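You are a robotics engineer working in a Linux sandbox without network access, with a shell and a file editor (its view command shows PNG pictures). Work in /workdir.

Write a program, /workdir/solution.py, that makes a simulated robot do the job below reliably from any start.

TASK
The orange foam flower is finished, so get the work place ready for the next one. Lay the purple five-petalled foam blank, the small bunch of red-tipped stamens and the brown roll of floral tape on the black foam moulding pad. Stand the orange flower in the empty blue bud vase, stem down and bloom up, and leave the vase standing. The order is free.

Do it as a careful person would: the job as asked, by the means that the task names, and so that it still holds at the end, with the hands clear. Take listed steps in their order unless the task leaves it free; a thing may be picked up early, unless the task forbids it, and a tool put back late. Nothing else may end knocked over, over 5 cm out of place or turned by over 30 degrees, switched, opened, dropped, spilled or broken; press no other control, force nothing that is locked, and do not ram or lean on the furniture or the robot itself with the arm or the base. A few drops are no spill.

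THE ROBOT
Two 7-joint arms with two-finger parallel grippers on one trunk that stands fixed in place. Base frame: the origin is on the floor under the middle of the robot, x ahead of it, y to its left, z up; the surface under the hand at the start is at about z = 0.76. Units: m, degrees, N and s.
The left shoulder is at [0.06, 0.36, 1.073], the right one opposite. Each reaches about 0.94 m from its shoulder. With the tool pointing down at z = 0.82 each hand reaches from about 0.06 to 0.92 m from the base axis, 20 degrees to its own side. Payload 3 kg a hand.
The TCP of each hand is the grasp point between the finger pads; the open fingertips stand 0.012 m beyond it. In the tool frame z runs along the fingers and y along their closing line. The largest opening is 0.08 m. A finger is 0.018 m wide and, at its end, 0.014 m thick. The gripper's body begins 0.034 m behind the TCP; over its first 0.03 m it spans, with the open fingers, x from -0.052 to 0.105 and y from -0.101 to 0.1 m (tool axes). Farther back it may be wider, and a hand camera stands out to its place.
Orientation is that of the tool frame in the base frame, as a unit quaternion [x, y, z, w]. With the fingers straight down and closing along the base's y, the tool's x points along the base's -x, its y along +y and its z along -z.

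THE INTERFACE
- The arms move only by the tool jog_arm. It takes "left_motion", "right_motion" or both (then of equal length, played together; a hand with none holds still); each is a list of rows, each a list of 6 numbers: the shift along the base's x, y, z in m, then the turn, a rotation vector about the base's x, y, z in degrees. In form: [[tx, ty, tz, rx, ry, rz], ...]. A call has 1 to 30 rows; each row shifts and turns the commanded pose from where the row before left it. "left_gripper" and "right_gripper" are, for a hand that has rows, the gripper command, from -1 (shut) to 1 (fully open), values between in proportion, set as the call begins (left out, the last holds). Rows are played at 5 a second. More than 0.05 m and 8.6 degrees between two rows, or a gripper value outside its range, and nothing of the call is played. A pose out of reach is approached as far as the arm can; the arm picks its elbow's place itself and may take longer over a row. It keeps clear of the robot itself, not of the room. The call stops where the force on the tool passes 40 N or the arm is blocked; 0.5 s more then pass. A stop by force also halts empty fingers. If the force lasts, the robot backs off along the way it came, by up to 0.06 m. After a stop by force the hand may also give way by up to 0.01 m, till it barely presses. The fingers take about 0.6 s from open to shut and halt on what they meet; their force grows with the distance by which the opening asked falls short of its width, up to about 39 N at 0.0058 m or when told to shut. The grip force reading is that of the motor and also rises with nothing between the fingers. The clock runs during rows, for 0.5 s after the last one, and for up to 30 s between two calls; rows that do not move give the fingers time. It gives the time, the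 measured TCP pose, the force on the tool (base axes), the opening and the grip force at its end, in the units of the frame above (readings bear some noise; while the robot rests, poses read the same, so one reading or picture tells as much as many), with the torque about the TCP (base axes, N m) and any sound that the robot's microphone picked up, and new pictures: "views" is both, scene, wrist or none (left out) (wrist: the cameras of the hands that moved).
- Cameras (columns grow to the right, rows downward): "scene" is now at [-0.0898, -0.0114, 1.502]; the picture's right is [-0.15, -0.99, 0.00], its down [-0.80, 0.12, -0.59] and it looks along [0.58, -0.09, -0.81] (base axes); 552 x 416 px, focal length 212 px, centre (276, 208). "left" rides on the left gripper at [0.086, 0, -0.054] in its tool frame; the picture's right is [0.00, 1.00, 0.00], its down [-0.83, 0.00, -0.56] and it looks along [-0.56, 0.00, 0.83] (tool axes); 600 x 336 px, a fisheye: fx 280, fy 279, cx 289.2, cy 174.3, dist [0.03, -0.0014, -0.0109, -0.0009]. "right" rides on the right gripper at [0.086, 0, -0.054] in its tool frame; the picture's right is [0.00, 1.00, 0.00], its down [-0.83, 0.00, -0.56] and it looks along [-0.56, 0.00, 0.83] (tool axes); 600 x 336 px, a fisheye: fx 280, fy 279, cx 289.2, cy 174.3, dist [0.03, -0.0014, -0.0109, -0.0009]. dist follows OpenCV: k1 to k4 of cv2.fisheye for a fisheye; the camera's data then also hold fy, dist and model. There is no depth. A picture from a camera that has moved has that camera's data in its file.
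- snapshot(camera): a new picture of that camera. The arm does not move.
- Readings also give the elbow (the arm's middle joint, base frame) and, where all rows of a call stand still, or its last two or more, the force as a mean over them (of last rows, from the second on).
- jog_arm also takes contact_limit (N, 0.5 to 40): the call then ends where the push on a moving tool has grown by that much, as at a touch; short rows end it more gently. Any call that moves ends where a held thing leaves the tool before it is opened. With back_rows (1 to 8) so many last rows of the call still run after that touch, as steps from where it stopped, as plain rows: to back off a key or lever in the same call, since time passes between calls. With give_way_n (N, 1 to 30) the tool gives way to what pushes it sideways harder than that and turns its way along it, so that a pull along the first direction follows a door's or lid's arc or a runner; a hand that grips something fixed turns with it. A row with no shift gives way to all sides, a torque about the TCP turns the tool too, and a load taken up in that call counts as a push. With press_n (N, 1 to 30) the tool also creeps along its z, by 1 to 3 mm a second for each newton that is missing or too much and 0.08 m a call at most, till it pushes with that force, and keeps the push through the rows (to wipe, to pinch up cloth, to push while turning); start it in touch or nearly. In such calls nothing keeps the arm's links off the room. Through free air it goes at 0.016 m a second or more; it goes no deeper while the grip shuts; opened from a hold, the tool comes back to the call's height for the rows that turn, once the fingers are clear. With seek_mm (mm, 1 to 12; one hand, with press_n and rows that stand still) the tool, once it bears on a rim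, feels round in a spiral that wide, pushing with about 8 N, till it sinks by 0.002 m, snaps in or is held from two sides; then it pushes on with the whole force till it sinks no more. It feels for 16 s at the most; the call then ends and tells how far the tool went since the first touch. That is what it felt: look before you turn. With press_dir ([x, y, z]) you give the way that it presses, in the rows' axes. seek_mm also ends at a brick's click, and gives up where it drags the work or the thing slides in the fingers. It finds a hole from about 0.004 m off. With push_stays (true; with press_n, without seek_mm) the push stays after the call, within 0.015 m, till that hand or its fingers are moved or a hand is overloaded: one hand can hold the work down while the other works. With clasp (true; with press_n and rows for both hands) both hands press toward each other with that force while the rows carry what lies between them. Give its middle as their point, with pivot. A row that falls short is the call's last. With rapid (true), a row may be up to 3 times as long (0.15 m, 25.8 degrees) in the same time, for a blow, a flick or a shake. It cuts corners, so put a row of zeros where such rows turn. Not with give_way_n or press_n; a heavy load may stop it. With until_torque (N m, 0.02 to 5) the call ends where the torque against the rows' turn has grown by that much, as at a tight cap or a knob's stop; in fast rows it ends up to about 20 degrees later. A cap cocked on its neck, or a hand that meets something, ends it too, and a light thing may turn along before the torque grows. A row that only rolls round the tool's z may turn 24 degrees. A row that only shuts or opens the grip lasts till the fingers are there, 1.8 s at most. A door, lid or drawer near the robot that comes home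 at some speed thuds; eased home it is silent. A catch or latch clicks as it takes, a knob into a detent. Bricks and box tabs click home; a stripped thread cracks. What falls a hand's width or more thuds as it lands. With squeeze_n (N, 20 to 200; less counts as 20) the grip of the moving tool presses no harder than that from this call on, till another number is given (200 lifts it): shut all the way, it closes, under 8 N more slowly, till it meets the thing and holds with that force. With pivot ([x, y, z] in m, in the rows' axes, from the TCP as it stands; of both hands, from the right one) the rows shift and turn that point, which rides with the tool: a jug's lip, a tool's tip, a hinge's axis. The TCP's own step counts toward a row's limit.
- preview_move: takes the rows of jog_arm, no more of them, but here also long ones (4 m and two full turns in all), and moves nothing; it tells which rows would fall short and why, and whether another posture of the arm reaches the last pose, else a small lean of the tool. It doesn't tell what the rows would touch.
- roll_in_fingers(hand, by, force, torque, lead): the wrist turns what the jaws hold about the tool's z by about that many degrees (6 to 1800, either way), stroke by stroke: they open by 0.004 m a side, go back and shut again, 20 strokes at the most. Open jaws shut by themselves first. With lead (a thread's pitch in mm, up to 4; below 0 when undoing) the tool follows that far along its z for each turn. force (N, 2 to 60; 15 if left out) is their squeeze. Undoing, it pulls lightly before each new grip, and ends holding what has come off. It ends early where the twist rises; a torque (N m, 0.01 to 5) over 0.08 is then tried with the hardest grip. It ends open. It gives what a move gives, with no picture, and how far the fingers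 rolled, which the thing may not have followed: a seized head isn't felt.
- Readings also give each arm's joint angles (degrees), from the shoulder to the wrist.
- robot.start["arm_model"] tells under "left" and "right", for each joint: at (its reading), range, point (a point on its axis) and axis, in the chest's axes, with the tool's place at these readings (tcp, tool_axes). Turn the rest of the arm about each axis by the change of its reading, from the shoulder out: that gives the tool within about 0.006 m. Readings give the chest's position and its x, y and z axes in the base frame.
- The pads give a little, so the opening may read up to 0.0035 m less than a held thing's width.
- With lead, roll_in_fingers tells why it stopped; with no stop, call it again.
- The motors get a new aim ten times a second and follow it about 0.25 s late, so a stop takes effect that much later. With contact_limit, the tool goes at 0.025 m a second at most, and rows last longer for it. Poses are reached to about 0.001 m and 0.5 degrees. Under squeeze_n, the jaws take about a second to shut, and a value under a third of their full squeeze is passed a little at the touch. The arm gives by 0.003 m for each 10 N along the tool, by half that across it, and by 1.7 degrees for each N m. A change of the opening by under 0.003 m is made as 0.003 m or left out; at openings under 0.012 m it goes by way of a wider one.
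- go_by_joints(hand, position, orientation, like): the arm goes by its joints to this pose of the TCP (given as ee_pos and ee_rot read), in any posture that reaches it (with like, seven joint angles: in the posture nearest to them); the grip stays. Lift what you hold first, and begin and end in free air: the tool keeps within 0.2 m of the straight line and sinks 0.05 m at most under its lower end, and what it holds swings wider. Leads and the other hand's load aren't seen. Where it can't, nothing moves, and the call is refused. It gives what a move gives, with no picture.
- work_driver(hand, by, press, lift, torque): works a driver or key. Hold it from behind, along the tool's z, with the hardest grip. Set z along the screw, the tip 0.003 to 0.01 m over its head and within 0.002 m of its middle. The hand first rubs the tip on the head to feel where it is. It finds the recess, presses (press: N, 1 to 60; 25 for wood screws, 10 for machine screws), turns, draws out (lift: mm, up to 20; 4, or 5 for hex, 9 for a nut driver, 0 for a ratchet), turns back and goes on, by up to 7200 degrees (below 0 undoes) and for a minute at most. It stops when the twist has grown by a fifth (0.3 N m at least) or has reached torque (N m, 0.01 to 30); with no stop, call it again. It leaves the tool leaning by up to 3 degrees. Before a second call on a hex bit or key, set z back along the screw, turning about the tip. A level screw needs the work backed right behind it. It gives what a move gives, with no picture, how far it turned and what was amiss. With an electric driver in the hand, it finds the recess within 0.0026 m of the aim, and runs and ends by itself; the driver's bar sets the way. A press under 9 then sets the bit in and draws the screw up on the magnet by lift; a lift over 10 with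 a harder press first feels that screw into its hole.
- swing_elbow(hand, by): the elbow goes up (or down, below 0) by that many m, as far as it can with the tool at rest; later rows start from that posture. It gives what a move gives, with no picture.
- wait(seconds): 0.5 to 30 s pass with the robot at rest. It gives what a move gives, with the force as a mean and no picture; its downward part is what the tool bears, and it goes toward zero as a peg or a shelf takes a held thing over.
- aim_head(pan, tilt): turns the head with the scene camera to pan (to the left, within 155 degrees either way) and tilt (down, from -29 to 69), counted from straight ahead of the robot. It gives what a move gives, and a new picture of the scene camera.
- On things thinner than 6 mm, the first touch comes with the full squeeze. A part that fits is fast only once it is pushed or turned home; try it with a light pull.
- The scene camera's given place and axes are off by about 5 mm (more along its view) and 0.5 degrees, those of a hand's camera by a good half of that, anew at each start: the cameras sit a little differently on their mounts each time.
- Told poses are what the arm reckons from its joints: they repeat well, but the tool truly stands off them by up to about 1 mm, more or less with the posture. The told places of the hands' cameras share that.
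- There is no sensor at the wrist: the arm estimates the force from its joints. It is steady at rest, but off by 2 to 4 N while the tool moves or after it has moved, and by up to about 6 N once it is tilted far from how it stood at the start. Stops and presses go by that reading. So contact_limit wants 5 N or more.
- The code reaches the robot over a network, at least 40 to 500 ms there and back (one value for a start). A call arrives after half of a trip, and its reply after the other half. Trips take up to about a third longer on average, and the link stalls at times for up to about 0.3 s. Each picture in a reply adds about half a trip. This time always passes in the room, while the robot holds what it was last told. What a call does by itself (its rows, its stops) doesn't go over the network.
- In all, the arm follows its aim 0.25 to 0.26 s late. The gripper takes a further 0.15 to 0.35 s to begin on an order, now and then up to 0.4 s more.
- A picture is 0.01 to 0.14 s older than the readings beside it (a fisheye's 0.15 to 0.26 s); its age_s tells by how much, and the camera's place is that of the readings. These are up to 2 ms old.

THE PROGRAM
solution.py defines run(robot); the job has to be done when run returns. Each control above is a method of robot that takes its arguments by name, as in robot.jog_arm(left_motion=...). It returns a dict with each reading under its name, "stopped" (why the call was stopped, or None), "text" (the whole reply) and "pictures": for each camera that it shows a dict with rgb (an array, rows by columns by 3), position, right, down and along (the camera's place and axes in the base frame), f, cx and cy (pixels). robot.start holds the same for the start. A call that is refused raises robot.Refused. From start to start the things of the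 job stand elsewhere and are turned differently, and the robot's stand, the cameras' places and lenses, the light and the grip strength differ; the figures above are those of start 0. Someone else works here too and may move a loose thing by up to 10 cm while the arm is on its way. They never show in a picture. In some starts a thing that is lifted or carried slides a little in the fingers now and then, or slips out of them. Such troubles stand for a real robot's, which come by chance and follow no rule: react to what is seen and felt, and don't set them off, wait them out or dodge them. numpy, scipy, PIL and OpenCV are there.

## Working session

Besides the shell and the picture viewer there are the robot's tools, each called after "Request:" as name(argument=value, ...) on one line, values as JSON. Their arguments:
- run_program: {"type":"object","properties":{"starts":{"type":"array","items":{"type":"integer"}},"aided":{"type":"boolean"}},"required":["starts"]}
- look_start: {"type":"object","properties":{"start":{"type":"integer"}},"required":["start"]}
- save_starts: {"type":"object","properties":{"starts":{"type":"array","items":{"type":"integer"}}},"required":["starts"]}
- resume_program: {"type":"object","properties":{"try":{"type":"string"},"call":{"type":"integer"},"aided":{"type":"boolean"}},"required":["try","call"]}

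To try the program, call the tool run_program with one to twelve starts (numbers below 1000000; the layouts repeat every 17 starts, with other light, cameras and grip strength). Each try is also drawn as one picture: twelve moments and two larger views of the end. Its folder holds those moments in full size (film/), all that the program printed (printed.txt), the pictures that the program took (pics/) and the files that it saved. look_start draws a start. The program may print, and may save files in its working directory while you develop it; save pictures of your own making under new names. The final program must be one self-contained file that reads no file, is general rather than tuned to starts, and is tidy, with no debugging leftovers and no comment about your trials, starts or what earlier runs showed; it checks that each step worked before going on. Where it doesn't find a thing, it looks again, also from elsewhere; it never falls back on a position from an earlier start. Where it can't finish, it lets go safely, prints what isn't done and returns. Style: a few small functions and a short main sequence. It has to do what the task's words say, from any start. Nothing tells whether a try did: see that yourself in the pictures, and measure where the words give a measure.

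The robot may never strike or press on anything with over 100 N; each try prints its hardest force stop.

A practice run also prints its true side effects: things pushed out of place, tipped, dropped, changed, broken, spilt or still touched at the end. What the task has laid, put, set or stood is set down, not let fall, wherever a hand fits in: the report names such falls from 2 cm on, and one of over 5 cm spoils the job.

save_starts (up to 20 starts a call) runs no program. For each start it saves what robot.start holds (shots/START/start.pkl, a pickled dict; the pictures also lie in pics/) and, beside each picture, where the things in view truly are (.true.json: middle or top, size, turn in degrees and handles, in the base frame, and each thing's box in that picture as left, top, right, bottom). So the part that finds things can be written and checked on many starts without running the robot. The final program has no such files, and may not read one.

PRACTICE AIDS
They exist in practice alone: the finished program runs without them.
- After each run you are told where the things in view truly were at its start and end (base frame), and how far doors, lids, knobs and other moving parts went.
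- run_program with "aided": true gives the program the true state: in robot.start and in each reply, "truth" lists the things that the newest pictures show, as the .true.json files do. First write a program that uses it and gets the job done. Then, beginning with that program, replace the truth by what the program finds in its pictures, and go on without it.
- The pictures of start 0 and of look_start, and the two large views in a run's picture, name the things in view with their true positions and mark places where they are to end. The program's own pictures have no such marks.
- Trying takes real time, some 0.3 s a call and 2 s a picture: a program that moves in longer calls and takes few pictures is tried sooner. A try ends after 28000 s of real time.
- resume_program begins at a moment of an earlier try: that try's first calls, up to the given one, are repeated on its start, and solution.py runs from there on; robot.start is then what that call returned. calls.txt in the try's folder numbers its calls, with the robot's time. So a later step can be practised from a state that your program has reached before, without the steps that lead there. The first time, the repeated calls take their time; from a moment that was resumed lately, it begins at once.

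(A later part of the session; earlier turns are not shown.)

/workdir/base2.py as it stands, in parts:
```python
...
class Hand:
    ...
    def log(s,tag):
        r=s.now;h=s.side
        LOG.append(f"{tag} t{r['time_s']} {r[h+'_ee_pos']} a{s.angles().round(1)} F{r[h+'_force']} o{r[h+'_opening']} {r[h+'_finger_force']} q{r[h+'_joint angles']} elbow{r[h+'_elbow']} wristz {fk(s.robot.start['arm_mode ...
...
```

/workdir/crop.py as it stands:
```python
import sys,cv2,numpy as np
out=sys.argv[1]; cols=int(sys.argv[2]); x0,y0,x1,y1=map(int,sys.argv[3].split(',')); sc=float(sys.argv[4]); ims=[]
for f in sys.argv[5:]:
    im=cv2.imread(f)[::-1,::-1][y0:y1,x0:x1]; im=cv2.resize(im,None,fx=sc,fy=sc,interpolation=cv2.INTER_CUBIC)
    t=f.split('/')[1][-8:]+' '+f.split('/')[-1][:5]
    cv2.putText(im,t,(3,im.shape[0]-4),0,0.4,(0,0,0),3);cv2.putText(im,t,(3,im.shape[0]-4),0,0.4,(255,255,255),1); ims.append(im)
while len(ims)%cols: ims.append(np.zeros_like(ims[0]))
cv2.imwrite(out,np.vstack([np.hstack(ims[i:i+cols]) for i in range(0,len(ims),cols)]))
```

```bash
cd /workdir; python3 - <<'E'
import pickle,cv2,numpy as np
ims=[]
for s in (7,15,2):
    for tag,p,*_ in pickle.load(open(f'runs/006_start{s}/data.pkl','rb')):
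        if tag=='stamens_near': ims.append(cv2.resize(p['rgb'][::-1,::-1,::-1][0:200,230:390],None,fx=3,fy=3,interpolation=cv2.INTER_CUBIC))
cv2.imwrite('v/m.png',np.hstack(ims))
E
ls runs/008_start15/pics | wc -l; ls runs/008_start15/pics/*right.png | head -12 | xargs -n1 basename | tr '\n' ' '; python3 crop.py v/m2.png 4 240,0,380,140 2.5 $(ls runs/008_start15/pics/*right.png | sed -n '2,3p;10,11p')
```

```text
96
000_right.png 011_right.png 017_right.png 025_right.png 031_right.png 040_right.png 046_right.png 054_right.png 060_right.png 068_right.png 074_right.png 082_right.png 
```

View /workdir/v/m.png

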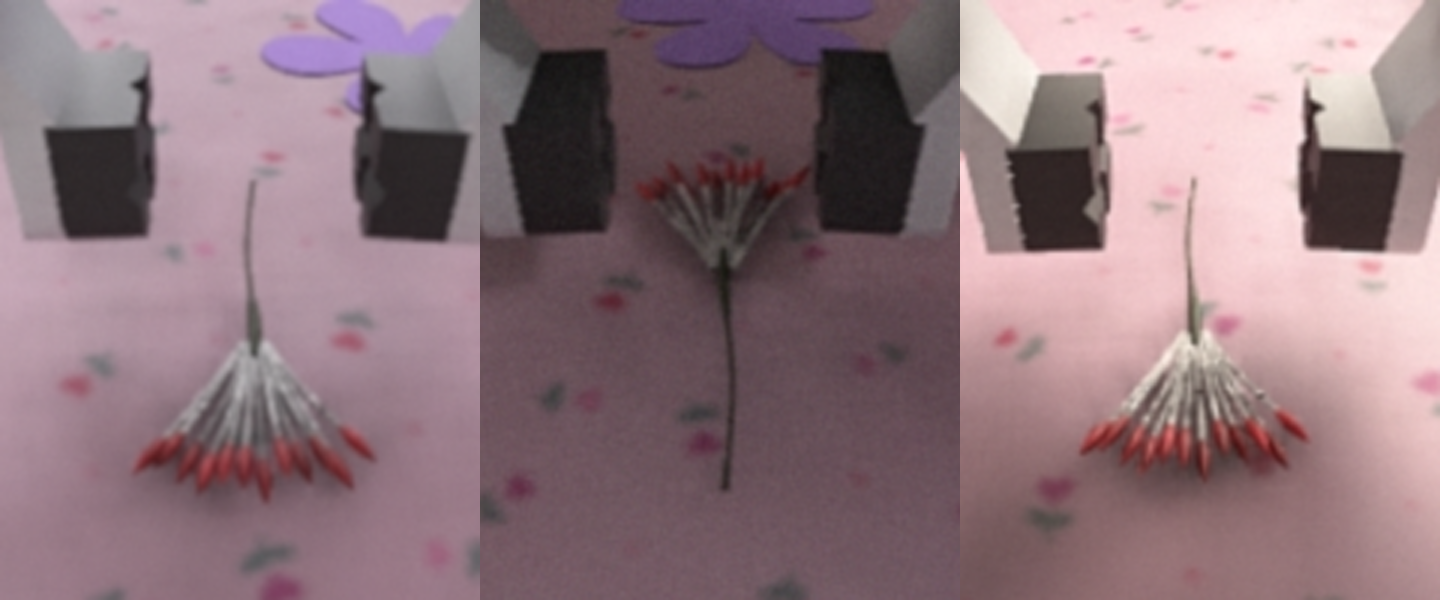

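View /workdir/v/m2.png

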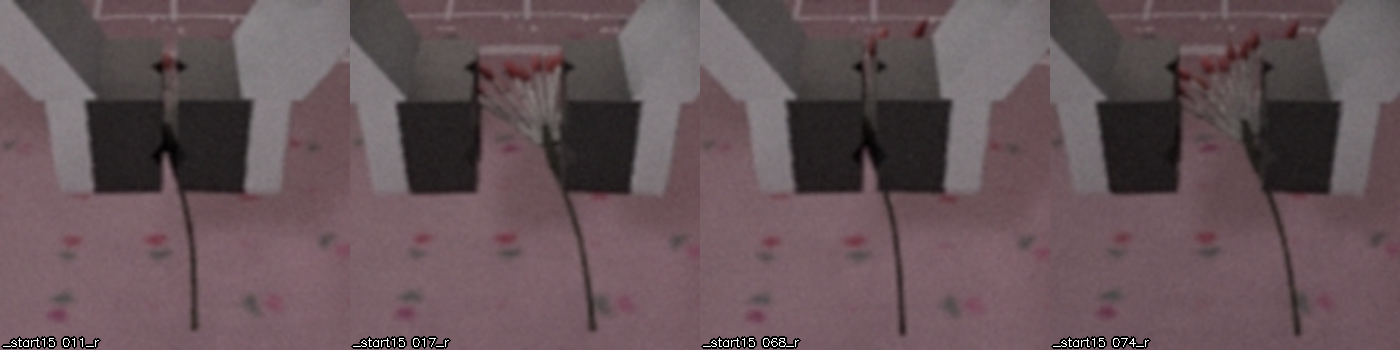

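```bash
cd /workdir; ls; ls runs; cat base2.py; cat exp.py; cat dm.py
```

```text
base.py
base2.py
crop.py
dm.py
exp.py
mont.py
pics
runs
shots
solution.py
start0
summ.py
v
002_start0
003_start0
003_start1
003_start2
003_start3
003_start4
003_start5
004_start6
005_start0
006_start15
006_start2
006_start7
007_start12
007_start7
008_start15
008_start7
import numpy as np, cv2, pickle
from scipy.spatial.transform import Rotation as Rot
np.set_printoptions(precision=4, suppress=True)
TABLE=0.76
def attitude(yaw,pitch=0.):
    return Rot.from_euler('ZY',[yaw,180-pitch],degrees=True)
def heading(d): return np.array([np.cos(np.radians(d)),np.sin(np.radians(d)),0.])
LOG=[];PICS=[]
class Hand:
    def __init__(s,robot,side): s.robot,s.side,s.now=robot,side,robot.start
    def read(s,k): return np.array(s.now[f'{s.side}_{k}'])
    def angles(s):
        _,y,z=Rot.from_quat(s.read('ee_rot')).as_matrix().T
        yaw=(np.degrees(np.arctan2(-y[0],y[1]))+110)%360-110
        return np.array([yaw,np.degrees(np.arctan2(z@heading(yaw),-z[2]))])
    def play(s,rows,opening=None,**kw):
        if opening is not None: kw[s.side+'_gripper']=opening/0.04-1
        s.now=s.robot.jog_arm(**{s.side+'_motion':np.asarray(rows,float).tolist()},**kw)
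        if s.now['stopped'] and 'contact_limit' not in kw: LOG.append('STOP '+s.now['stopped'])
        return s.now['stopped']
    def move(s,p,yaw=None,pitch=0.,step=0.04,**kw):
        a0=s.angles(); a1=a0 if yaw is None else np.array([yaw,pitch]); d=np.asarray(p)-s.read('ee_pos')
        n=int(max(np.linalg.norm(d)/step,np.linalg.norm(a1-a0)/7))+1
        T=[Rot.from_quat(s.read('ee_rot'))]+[attitude(*a) for a in np.linspace(a0,a1,n+1)[1:]]
        rows=[np.r_[d/n,(b*a.inv()).as_rotvec(degrees=True)] for a,b in zip(T,T[1:])]
        for i in range(0,n,30):
            st=s.play(rows[i:i+30],**kw)
            if st: return st
    def still(s,n=1,opening=None,**kw): return s.play(np.zeros((n,6)),opening,**kw)
    def shot(s,tag):
        r=s.robot.snapshot(camera=s.side); p=r['pictures'][s.side]; PICS.append((tag,p,r.get('truth'),s.read('ee_pos'),s.read('ee_rot'))); return r
    def log(s,tag):
        r=s.now;h=s.side
        LOG.append(f"{tag} t{r['time_s']} {r[h+'_ee_pos']} a{s.angles().round(1)} F{r[h+'_force']} o{r[h+'_opening']} {r[h+'_finger_force']} q{r[h+'_joint angles']} elbow{r[h+'_elbow']} wristz {fk(s.robot.start['arm_model'][h],r[h+'_joint angles'])[4][2]:.3f}")
def fk(model,q):
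    pts=[np.array(p) for p in model['point']]+[np.array(model['tcp'])]; ax=[np.array(a) for a in model['axis']]
    for i in range(7):
        R=Rot.from_rotvec(ax[i]/np.linalg.norm(ax[i])*np.radians(q[i]-model['at'][i]))
        for j in range(i+1,8): pts[j]=pts[i]+R.apply(pts[j]-pts[i])
        for j in range(i+1,7): ax[j]=R.apply(ax[j])
    return np.array(pts)+[0,0,1.073]
def thing(r,name,near=None):
    c=[t for t in r['truth'] if t['name']==name]
    if near is not None: c.sort(key=lambda t:np.linalg.norm(np.array(t['centre'][:2])-near[:2]))
    return c[0] if c else None
def run(robot):
    try: go(robot)
    finally:
        open('log.txt','w').write('\n'.join(LOG)+'\n')
def go(robot):
    R=Hand(robot,'right'); s0=robot.start
    pad=np.array(thing(s0,'moulding pad')['centre']); s=thing(s0,'stamen bunch',pad-[.3,.2,0]); c=np.array(s['centre'])
    R.move(R.read('ee_pos')*[1,1,0]+[0,0,1.06]); 
    R.now=robot.go_by_joints(hand='right',position=[0.45,-0.3,1.0],orientation=[0,1,0,0],like=[8,-25,0,145,0,60,8])
    home=pad+[-0.23,-0.25,0]; rng=np.random.default_rng(1)
    V={'ask.6':(0.0006,dict(squeeze_n=200)),'ask1.2':(0.0012,dict(squeeze_n=200)),'sq20':(0,dict(squeeze_n=20)),'press+sq20':(0,dict(squeeze_n=20,press_n=3)),'full':(0,dict(squeeze_n=200))}
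    for name,(o,kw) in V.items():
      for k in range(5):
        off=0.008+rng.uniform(-.003,.003)
        c=np.array(s['centre']); a=s['yaw']+90; p=c+off*heading(a)+rng.uniform(-.003,.003)*heading(a+90)
        yaw=(a+80)%180-80+rng.uniform(-4,4)
        R.move([p[0],p[1],0.80],yaw,opening=0.025); R.move([p[0],p[1],0.78]); R.move([p[0],p[1],0.765],contact_limit=5,step=0.003); z=R.read('ee_pos')[2]
        R.still(4 if 'press_n' in kw else 1,o,**kw); z2=R.read('ee_pos')[2]; F=R.read('force')
        R.move([p[0],p[1],0.81],step=0.02); R.move([home[0],home[1],0.81],0); r=R.shot('held'); s=thing(r,'stamen bunch',home)
        LOG.append(f"{name} {off:.3f} z{z} {z2} Fz{F[2]} o{R.read('opening')} {R.read('finger_force')} up {s['centre'][2]} tilt {s['tilt']}")
        if s['centre'][2]>0.78:
            c=np.array(s['centre']); y=s['yaw']
            R.move([home[0],home[1],0.785]); R.move([home[0],home[1],0.7745],step=0.01); R.still(3,0.012); R.move([home[0],home[1],0.81]); r=R.shot('after'); s=thing(r,'stamen bunch',c)
            LOG[-1]+=f" -> d{(np.array(s['centre'])-c)[:2]} z{s['centre'][2]} dyaw {(s['yaw']-y+180)%360-180} tilt {s['tilt']}"
import sys,pickle,cv2,numpy as np
out,cols,sc=sys.argv[1],int(sys.argv[2]),float(sys.argv[3]); tags=sys.argv[4].split(','); ims=[]
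for d in sys.argv[5:]:
    for i,(tag,p,*_) in enumerate(pickle.load(open(d+'/data.pkl','rb'))):
        if tag in tags or str(i) in tags or tags==['all']:
            im=cv2.resize(p['rgb'][::-1,::-1,::-1],None,fx=sc,fy=sc,interpolation=cv2.INTER_AREA); t=f"{d.split('start')[1]}:{i} {tag}"
            cv2.putText(im,t,(3,im.shape[0]-4),0,0.4,(0,0,0),3);cv2.putText(im,t,(3,im.shape[0]-4),0,0.4,(255,255,255),1); ims.append(im)
while len(ims)%cols: ims.append(np.zeros_like(ims[0]))
cv2.imwrite(out,np.vstack([np.hstack(ims[i:i+cols]) for i in range(0,len(ims),cols)]))
```

View /workdir/start0/pics/000_scene.png

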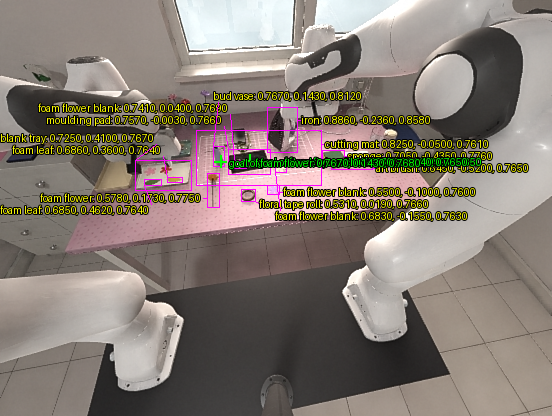

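```bash
cd /workdir; python3 dm.py v/a.png 3 0.75 all runs/006_start7; cat runs/006_start7/printed.txt | head -50; ls runs/006_start7; cat runs/006_start7/solution.py 2>/dev/null | tail -120
```

```text
calls.txt
data.pkl
film
film.png
log.txt
pics
printed.txt
solution.py
import numpy as np, cv2, pickle
from scipy.spatial.transform import Rotation as Rot
np.set_printoptions(precision=4, suppress=True)
TABLE=0.76
def attitude(yaw,pitch=0.):
    return Rot.from_euler('ZY',[yaw,180-pitch],degrees=True)
def heading(d): return np.array([np.cos(np.radians(d)),np.sin(np.radians(d)),0.])
LOG=[];PICS=[]
class Hand:
    def __init__(s,robot,side): s.robot,s.side,s.now=robot,side,robot.start
    def read(s,k): return np.array(s.now[f'{s.side}_{k}'])
    def angles(s):
        _,y,z=Rot.from_quat(s.read('ee_rot')).as_matrix().T
        yaw=(np.degrees(np.arctan2(-y[0],y[1]))+110)%360-110
        return np.array([yaw,np.degrees(np.arctan2(z@heading(yaw),-z[2]))])
    def play(s,rows,opening=None,**kw):
        if opening is not None: kw[s.side+'_gripper']=opening/0.04-1
        s.now=s.robot.jog_arm(**{s.side+'_motion':np.asarray(rows,float).tolist()},**kw)
        if s.now['stopped'] and 'contact_limit' not in kw: LOG.append('STOP '+s.now['stopped'])
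        return s.now['stopped']
    def move(s,p,yaw=None,pitch=0.,step=0.04,**kw):
        a0=s.angles(); a1=a0 if yaw is None else np.array([yaw,pitch]); d=np.asarray(p)-s.read('ee_pos')
        n=int(max(np.linalg.norm(d)/step,np.linalg.norm(a1-a0)/7))+1
        T=[Rot.from_quat(s.read('ee_rot'))]+[attitude(*a) for a in np.linspace(a0,a1,n+1)[1:]]
        rows=[np.r_[d/n,(b*a.inv()).as_rotvec(degrees=True)] for a,b in zip(T,T[1:])]
        for i in range(0,n,30):
            st=s.play(rows[i:i+30],**kw)
            if st: return st
    def still(s,n=1,opening=None,**kw): return s.play(np.zeros((n,6)),opening,**kw)
    def shot(s,tag):
        r=s.robot.snapshot(camera=s.side); p=r['pictures'][s.side]; PICS.append((tag,p,r.get('truth'),s.read('ee_pos'),s.read('ee_rot'))); return r
    def log(s,tag):
        r=s.now;h=s.side
        LOG.append(f"{tag} t{r['time_s']} {r[h+'_ee_pos']} a{s.angles().round(1)} F{r[h+'_force']} o{r[h+'_opening']} {r[h+'_finger_force']} q{r[h+'_joint angles']} elbow{r[h+'_elbow']} wristz {fk(s.robot.start['arm_model'][h],r[h+'_joint angles'])[4][2]:.3f}")
def fk(model,q):
    pts=[np.array(p) for p in model['point']]+[np.array(model['tcp'])]; ax=[np.array(a) for a in model['axis']]
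    for i in range(7):
        R=Rot.from_rotvec(ax[i]/np.linalg.norm(ax[i])*np.radians(q[i]-model['at'][i]))
        for j in range(i+1,8): pts[j]=pts[i]+R.apply(pts[j]-pts[i])
        for j in range(i+1,7): ax[j]=R.apply(ax[j])
    return np.array(pts)+[0,0,1.073]
def thing(r,name,near=None):
    c=[t for t in r['truth'] if t['name']==name]
    if near is not None: c.sort(key=lambda t:np.linalg.norm(np.array(t['centre'][:2])-near[:2]))
    return c[0] if c else None
def observe(R,mouth,az,tag):
    elev=35;d=heading(az)*np.cos(np.radians(elev))-[0,0,np.sin(np.radians(elev))]
    pitch=25
    R.move(mouth+[0,0,0.02]-0.34*d-attitude(az,pitch).apply([0.086,0,-0.054]),az,pitch); R.log(tag); return R.shot(tag)
def run(robot):
    try: go(robot)
    finally:
        pickle.dump(PICS,open('data.pkl','wb')); open('log.txt','w').write('\n'.join(LOG)+'\n')
def go(robot):
    L,R=Hand(robot,'left'),Hand(robot,'right'); s0=robot.start
    fl=np.array(thing(s0,'foam flower')['centre']); pad=np.array(thing(s0,'moulding pad')['centre'])
    R.move(R.read('ee_pos')*[1,1,0]+[0,0,1.06]); R.move([0.42,-0.42,1.06],0)
    L.move([0.5,0.15,1.06],0); r=L.shot('survey_left')
    va=np.array(thing(r,'blue bud vase')['top']); mouth=va+[0,0,0.094]
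    L.move([va[0]-0.09,va[1],1.02],0); r=L.shot('vase')
    fl=np.array(thing(r,'foam flower')['centre']) if thing(r,'foam flower') else fl
    ax=heading(0)*np.cos(np.radians(8))+[0,0,np.sin(np.radians(8))]; gp=fl+(0.125-0.087)*ax
    L.move(gp+[-0.05,0,0.16],0,opening=0.04); r=L.shot('flower')
    fl=np.array(thing(r,'foam flower')['centre']); gp=fl+(0.125-0.087)*ax
    L.move(gp+[0,0,0.04],0); L.shot('flower_near')
    L.move(gp+[0,0,0.002],0,contact_limit=6); L.still(1,0); L.log('shut')
    L.move(gp+[-0.03,0,0.04],step=0.02); L.shot('flower_held')
    az=-80
    L.move([gp[0]-0.03,gp[1]+0.03,0.93],az/2,40)
    L.move([gp[0]-0.0,gp[1]+0.06,1.027],az,82); L.log('up')
    L.move(mouth+[0,0,0.165]+attitude(az,82).apply([0,0,-0.002]),az,82); L.log('over')
    R.move([0.45,-0.25,1.08],30,25)
    observe(R,mouth,75,'obs'); r=observe(R,mouth,30,'obs'); LOG.append(str(thing(r,'foam flower'))+str(thing(r,'bud vase')))
    L.move(L.read('ee_pos')-[0,0,0.15],contact_limit=6); L.log('in')
    L.still(3,0.05); L.move(L.read('ee_pos')+attitude(az,82).apply([0,0,-0.07]),step=0.02); L.log('back')
    L.move(L.read('ee_pos')+[-0.05,0.03,0.13]); 
    r=R.shot('standing'); LOG.append(str(thing(r,'foam flower'))+str(thing(r,'bud vase')))
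    L.move([0.42,0.42,1.06],0); L.log('park')
    R.move([0.42,-0.12,1.02],0); ra=R.shot('survey_right')
    R.move([0.42,-0.40,1.02],0); rb=R.shot('survey_right')
    R.move([pad[0]-0.03,pad[1],1.04],0); R.log('padlook'); R.shot('pad')
    s=thing(rb,'stamen bunch',pad-[.3,.2,0]) if thing(rb,'stamen bunch',pad-[.3,.2,0]) and thing(rb,'stamen bunch',pad-[.3,.2,0])['centre'][0]<pad[0] else thing(ra,'stamen bunch',pad-[.3,.2,0])
    def carry(p,z=0.81):
        R.move(R.read('ee_pos')*[1,1,0]+[0,0,z],step=0.02); r=R.shot('held'); R.log('lifted')
        R.move([pad[0]-0.2,p[1],z],0); lean=float(np.clip(np.degrees((np.hypot(p[0]-0.06,p[1]+0.36)-0.775)/0.2),0,15))
        R.move([p[0],p[1],z],0,lean); R.shot('over_pad'); R.log('overpad')
        R.move([p[0],p[1],0.79]); R.move([p[0],p[1],0.775],contact_limit=5,step=0.003); R.log('padtouch')
    def leave():
        R.move(R.read('ee_pos')*[1,1,0]+[0,0,0.82],step=0.02); R.move([pad[0]-0.05,pad[1]-0.05,1.04],0); r=R.shot('pad')
        for n in ('stamen bunch','floral tape roll','foam flower blank'): LOG.append(str(thing(r,n,pad+[0,-0.04,0]))[:330])
    c=np.array(s['centre']); yaw=(s['yaw']+90+80)%180-80
    R.move(c+[0,0,0.25],yaw,opening=0.025); R.move(c+[0,0,0.11]); r=R.shot('stamens')
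    s=thing(r,'stamen bunch',c); c=np.array(s['centre']); yaw=(s['yaw']+90+80)%180-80
    R.move([c[0],c[1],0.79],yaw); R.shot('stamens_near'); R.move([c[0],c[1],0.765],contact_limit=5,step=0.003); R.log('touch')
    R.still(4,0,press_n=4); R.log('pinch')
    carry(pad+[0.03,-0.068,0]); R.still(3,0.014); leave()
    c=np.array(thing(ra,'foam flower blank',pad+[-0.207,-0.097,0])['centre'])
    R.move(c+[0,0,0.25],0,opening=0.018); R.move(c+[0,0,0.11]); r=R.shot('blank'); c=np.array(thing(r,'foam flower blank',c)['centre'])
    R.move([c[0],c[1],0.785]); R.move([c[0],c[1],0.765],contact_limit=5,step=0.003); R.log('touch')
    R.still(2,press_n=7); R.still(5,0,press_n=7); R.log('pinch')
    p=pad+[-0.031,-0.034,0]; carry(p); R.still(2,press_n=5); R.still(4,0.024,press_n=5)
    R.move([p[0],p[1],0.81],step=0.02); r=R.shot('blank_laid'); LOG.append(str(thing(r,'foam flower blank',p))[:330])
    R.move([p[0],p[1],0.80],opening=0.0); R.move([p[0],p[1],0.77],contact_limit=8,step=0.003); R.still(2,press_n=10); R.log('smooth'); R.still(4,0.02,press_n=8)
    leave()
    c=np.array(thing(ra,'floral tape roll',pad-[.3,0,0])['centre'])
    R.move(c+[0,-0.029,0.25],0,opening=0.03); R.move(c+[0,-0.029,0.11]); r=R.shot('tape'); c=np.array(thing(r,'floral tape roll',c)['centre'])
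    R.move([c[0],c[1]-0.029,0.79]); R.move([c[0],c[1]-0.029,0.775],contact_limit=6); R.still(1,0); R.log('tape')
    carry(pad+[0.033,-0.009-0.029,0]); R.still(3,0.018); leave()
```

View /workdir/v/a.png

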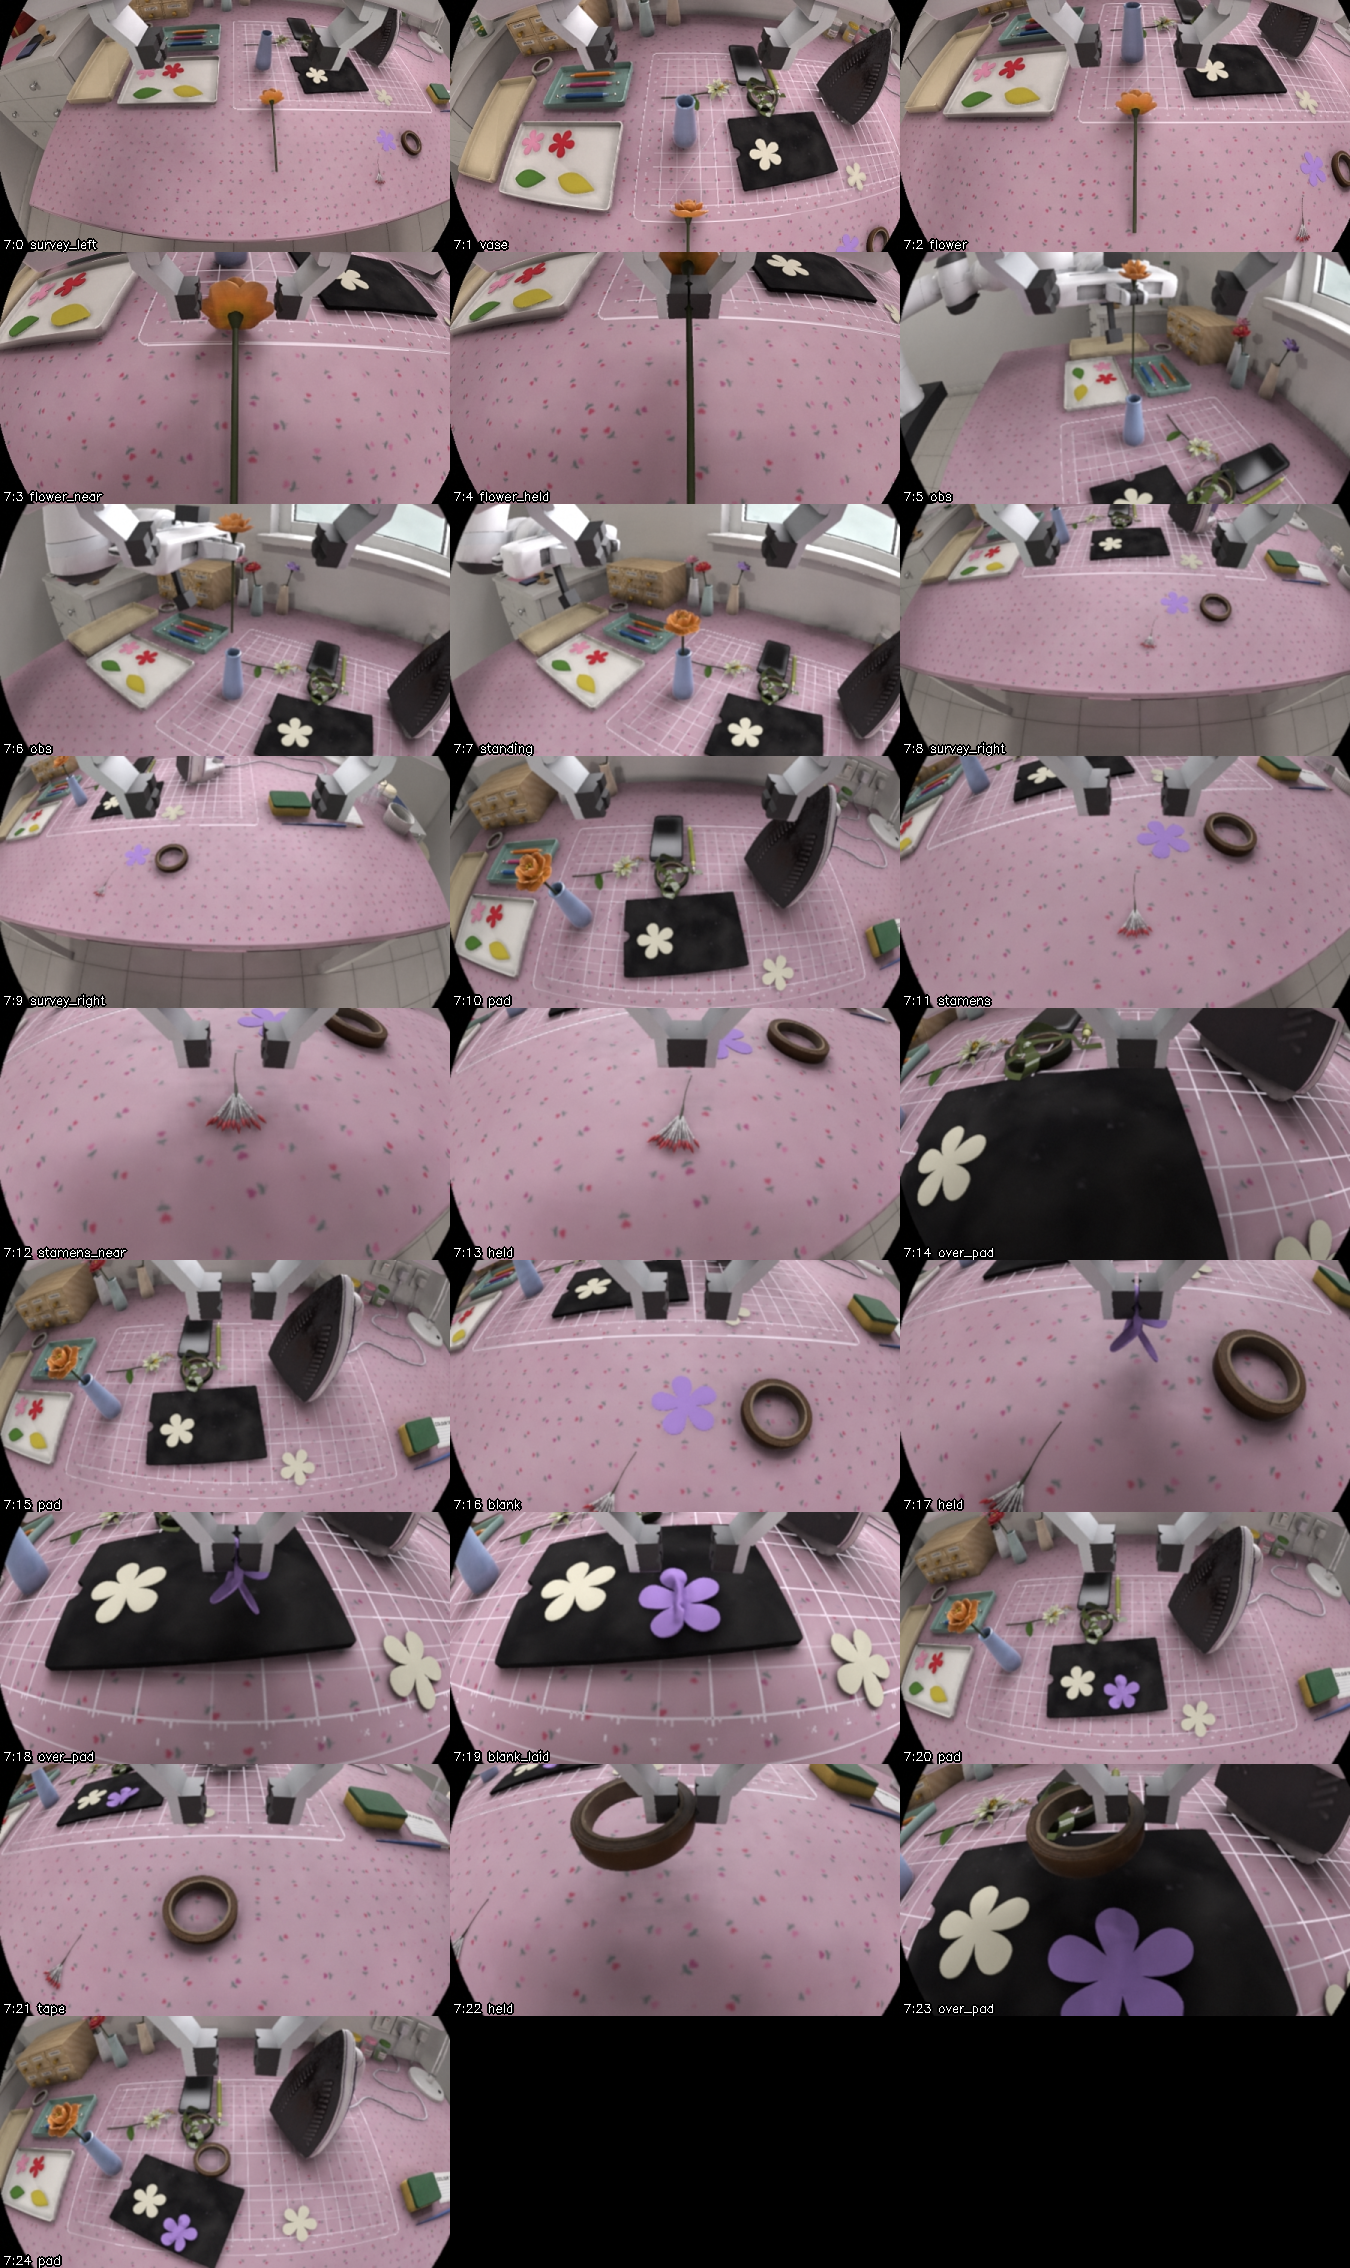

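```bash
cd /workdir; cat > data.py <<'EOF'
import pickle,json,glob,numpy as np,cv2
def starts():
    for d in sorted(glob.glob('shots/*'),key=lambda s:int(s.split('/')[1])):
        s=pickle.load(open(d+'/start.pkl','rb'))
        for cam in ('left','right'):
            t=json.load(open(glob.glob(f'{d}/pics/*_{cam}.true.json')[0]))
            yield d.split('/')[1]+cam[0], s['pictures'][cam], t
def runs(pat):
    for d in sorted(glob.glob(pat)):
        for i,(tag,p,t,*rest) in enumerate(pickle.load(open(d+'/data.pkl','rb'))):
            yield f"{d.split('/')[1].replace('_start','/')}:{i}",tag,p,t,rest
EOF
python3 - <<'EOF'
import data,numpy as np
n,p,t=next(data.starts()); print(type(t), t if isinstance(t,list) else list(t.keys()))
print({k:(v if k!='rgb' else v.shape) for k,v in p.items()})
for n,tag,p,t,r in data.runs('runs/006_start7'):
    if tag=='survey_left':
        for x in t:
            if x['name'] in('foam flower','blue bud vase','bud vase','moulding pad','stamen bunch','floral tape roll','foam flower blank'): print(x)
EOF
```

```text
<class 'dict'> ['time_s', 'things']
{'position': array([0.3754, 0.2904, 1.1059]), 'right': array([-5.e-04,  1.e+00, -5.e-04]), 'down': array([8.284e-01, 7.000e-04, 5.601e-01]), 'along': array([ 0.5601, -0.    , -0.8284]), 'f': 280.0, 'cx': 289.2, 'cy': 174.3, 'fy': 279.0, 'dist': array([ 0.03  , -0.0014, -0.0109, -0.0009]), 'model': 'fisheye', 'age_s': 0.178, 'rgb': (336, 600, 3)}
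{'name': 'floral tape roll', 'centre': [0.587, -0.28, 0.766], 'size': [0.065, 0.065, 0.012], 'yaw': 35.0, 'tilt': 0, 'foot_top_z': [0.76, 0.772]}
{'name': 'moulding pad', 'centre': [0.807, -0.103, 0.766], 'corners': [[0.883, -0.194, 0.766], [0.863, -0.001, 0.766], [0.731, -0.014, 0.765], [0.751, -0.206, 0.763]], 'top_z': 0.768}
{'name': 'foam flower blank', 'centre': [0.6, -0.2, 0.76], 'corners': [[0.629, -0.192, 0.76], [0.575, -0.184, 0.76], [0.576, -0.219, 0.76], [0.613, -0.227, 0.76]], 'top_z': 0.76, 'own_corners': [[0.576, -0.219, 0.76], [0.61, -0.228, 0.76], [0.63, -0.195, 0.76], [0.601, -0.171, 0.76]], 'lies_open': 1.0}
{'name': 'stamen bunch', 'centre': [0.529, -0.15, 0.763], 'size': [0.029, 0.064, 0.006], 'yaw': 76.0, 'tilt': 2, 'foot_top_z': [0.759, 0.767]}
{'name': 'foam flower', 'centre': [0.628, 0.073, 0.775], 'size': [0.054, 0.048, 0.174], 'yaw': -90.0, 'tilt': 82, 'foot_top_z': [0.736, 0.813]}
{'name': 'blue bud vase', 'top': [0.827, 0.078, 0.768], 'size': [0.018, 0.018], 'yaw': -180.0}
{'name': 'bud vase', 'centre': [0.827, 0.078, 0.812], 'size': [0.042, 0.042, 0.1], 'yaw': -180.0, 'tilt': 0, 'foot_top_z': [0.762, 0.862]}
```

```bash
cd /workdir; sed -i 's/yield d.split(.\/.)\[1\]+cam\[0\], s\[.pictures.\]\[cam\], t$/yield d.split("\/")[1]+cam[0], s["pictures"][cam], t["things"]/' data.py; cat > vis0.py <<'EOF'
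import numpy as np,cv2
def project(pic,P):
    d=P-pic['position']; x,y,z=d@pic['right'],d@pic['down'],d@pic['along']
    r=np.hypot(x,y)+1e-9; t=np.arctan2(r,z); k=pic['dist']
    s=t*(1+k[0]*t**2+k[1]*t**4+k[2]*t**6+k[3]*t**8)/r
    return pic['cx']+pic['f']*s*x, pic['cy']+pic['fy']*s*y, t
EOF
python3 - <<'EOF'
import data,numpy as np,cv2
from vis0 import *
np.set_printoptions(precision=2,suppress=True,linewidth=200)
def feat(rgb):
    l=np.log(rgb.astype(np.float32)+8); return np.dstack([l[...,0]-l[...,1],l[...,2]-l[...,1],l[...,1]])
def samp(F,p,P):
    u,v,t=project(p,np.atleast_2d(P)); ok=(u>20)&(u<580)&(v>3)&(v<235)
    if ok.mean()<0.7: return None
    return np.median(F[v[ok].round().astype(int),u[ok].round().astype(int)],0)
res={}
g=np.array([[x,y,0.76] for x in np.arange(.42,.62,.01) for y in np.arange(-.4,.3,.01)])
def items():
    for n,p,t in data.starts(): yield n,p,t
    for n,tag,p,t,r in data.runs('runs/006*'):
        if tag in('survey_left','survey_right','pad','flower','vase','stamens','blank','tape'): yield n,p,t
for n,p,t in items():
    F=feat(p['rgb']); u,v,_=project(p,g); ok=(u>20)&(u<580)&(v>3)&(v<235)
    c=np.median(F[20:230,150:450].reshape(-1,3),0); res.setdefault('cloth(abs)',[]).append(c)
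    for x in t:
        if 'centre' not in x: continue
        C=np.array(x['centre']); a=np.linspace(0,6.28,24)[:,None]; circ=np.c_[np.cos(a),np.sin(a),0*a]
        P=None;nm=x['name']
        if nm=='floral tape roll' and x['size'][0]>0.06 and C[0]<0.62: P=C+0.029*circ+[0,0,.006]
        if nm=='moulding pad': P=C+[0,-.04,0]+0.03*circ
        if nm=='foam flower blank' and 'lies_open' in x: P=C+0.008*circ; nm='purple'
        if nm=='foam flower' and abs(x['size'][2]-.174)<.002 and x['tilt']>70: P=C+[0.072,0,0.02]+0.008*circ
        if nm=='bud vase' and abs(x['size'][2]-.1)<.002: P=C+np.linspace(-.03,.03,9)[:,None]*[0,0,1]
        if P is not None:
            s=samp(F,p,P)
            if s is not None: res.setdefault(nm,[]).append(s-c)
for k,v in res.items():
    v=np.array(v); print(k,len(v),'min',v.min(0),'p10',np.percentile(v,10,0),'med',np.median(v,0),'p90',np.percentile(v,90,0),'max',v.max(0))
EOF
```

```text
cloth(abs) 70 min [ 0.1  -0.03  4.32] p10 [0.15 0.01 4.57] med [0.2  0.06 5.01] p90 [0.24 0.09 5.3 ] max [0.29 0.16 5.42]
floral tape roll 29 min [-0.01 -0.39 -0.93] p10 [ 0.01 -0.37 -0.85] med [ 0.06 -0.25 -0.69] p90 [ 0.14 -0.11 -0.22] max [ 0.16 -0.08  0.03]
purple 193 min [-0.24 -0.21 -1.82] p10 [-0.17 -0.18 -1.13] med [0.02 0.02 0.09] p90 [1.   0.33 0.44] max [1.15 0.37 0.82]
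foam flower 43 min [ 0.16 -0.72 -0.81] p10 [ 0.22 -0.69 -0.53] med [ 0.26 -0.62 -0.26] p90 [ 0.31 -0.53  0.01] max [ 0.39 -0.39  0.08]
moulding pad 42 min [-0.18 -0.08 -1.47] p10 [-0.15 -0.07 -1.38] med [-0.12 -0.06 -1.23] p90 [-0.08 -0.05 -1.14] max [-0.03 -0.02 -0.76]
bud vase 30 min [-0.28  0.07 -0.72] p10 [-0.25  0.1  -0.5 ] med [-0.21  0.12 -0.15] p90 [-0.14  0.13  0.01] max [-0.09  0.14  0.22]
```

```bash
cd /workdir; python3 - <<'EOF'
import data,numpy as np,cv2
from vis0 import *
ims=[];vs=[]
def view(p,o,a,b,n=(280,280),cell=0.0003):
    i,j=np.meshgrid(np.arange(n[0])-n[0]/2,np.arange(n[1])-n[1]/2)
    u,v,_=project(p,o+i[...,None]*cell*a-j[...,None]*cell*b)
    im=cv2.remap(p['rgb'],u.astype('f4'),v.astype('f4'),cv2.INTER_CUBIC)[...,::-1].copy()
    for k in range(-10,11):
        x=int(n[0]/2+k*0.01/cell); y=int(n[1]/2+k*0.01/cell)
        cv2.line(im,(x,0),(x,8 if k else 16),(0,0,0)); cv2.line(im,(0,y),(8 if k else 16,y),(0,0,0))
    return im
for n,tag,p,t,r in data.runs('runs/006*'):
    if tag in('stamens','stamens_near'):
        s=min([x for x in t if x['name']=='stamen bunch'],key=lambda x:x['centre'][0]); a=np.radians(s['yaw']+90)
        ims.append(view(p,np.array(s['centre']),np.array([np.cos(a),np.sin(a),0]),np.array([-np.sin(a),np.cos(a),0])))
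    if tag=='obs':
        s=[x for x in t if x['name']=='blue bud vase'][0]; o=np.array(s['top'])+[0,0,0.044]; d=o-p['position']; d/=np.linalg.norm(d); a=np.cross(d,[0,0,1]);a/=np.linalg.norm(a)
        vs.append(view(p,o,a,np.array([0,0,1.]),cell=0.0005))
cv2.imwrite('v/a.png',np.vstack([np.hstack(ims),np.hstack(vs)]))
EOF
```

```text
(no output)
```

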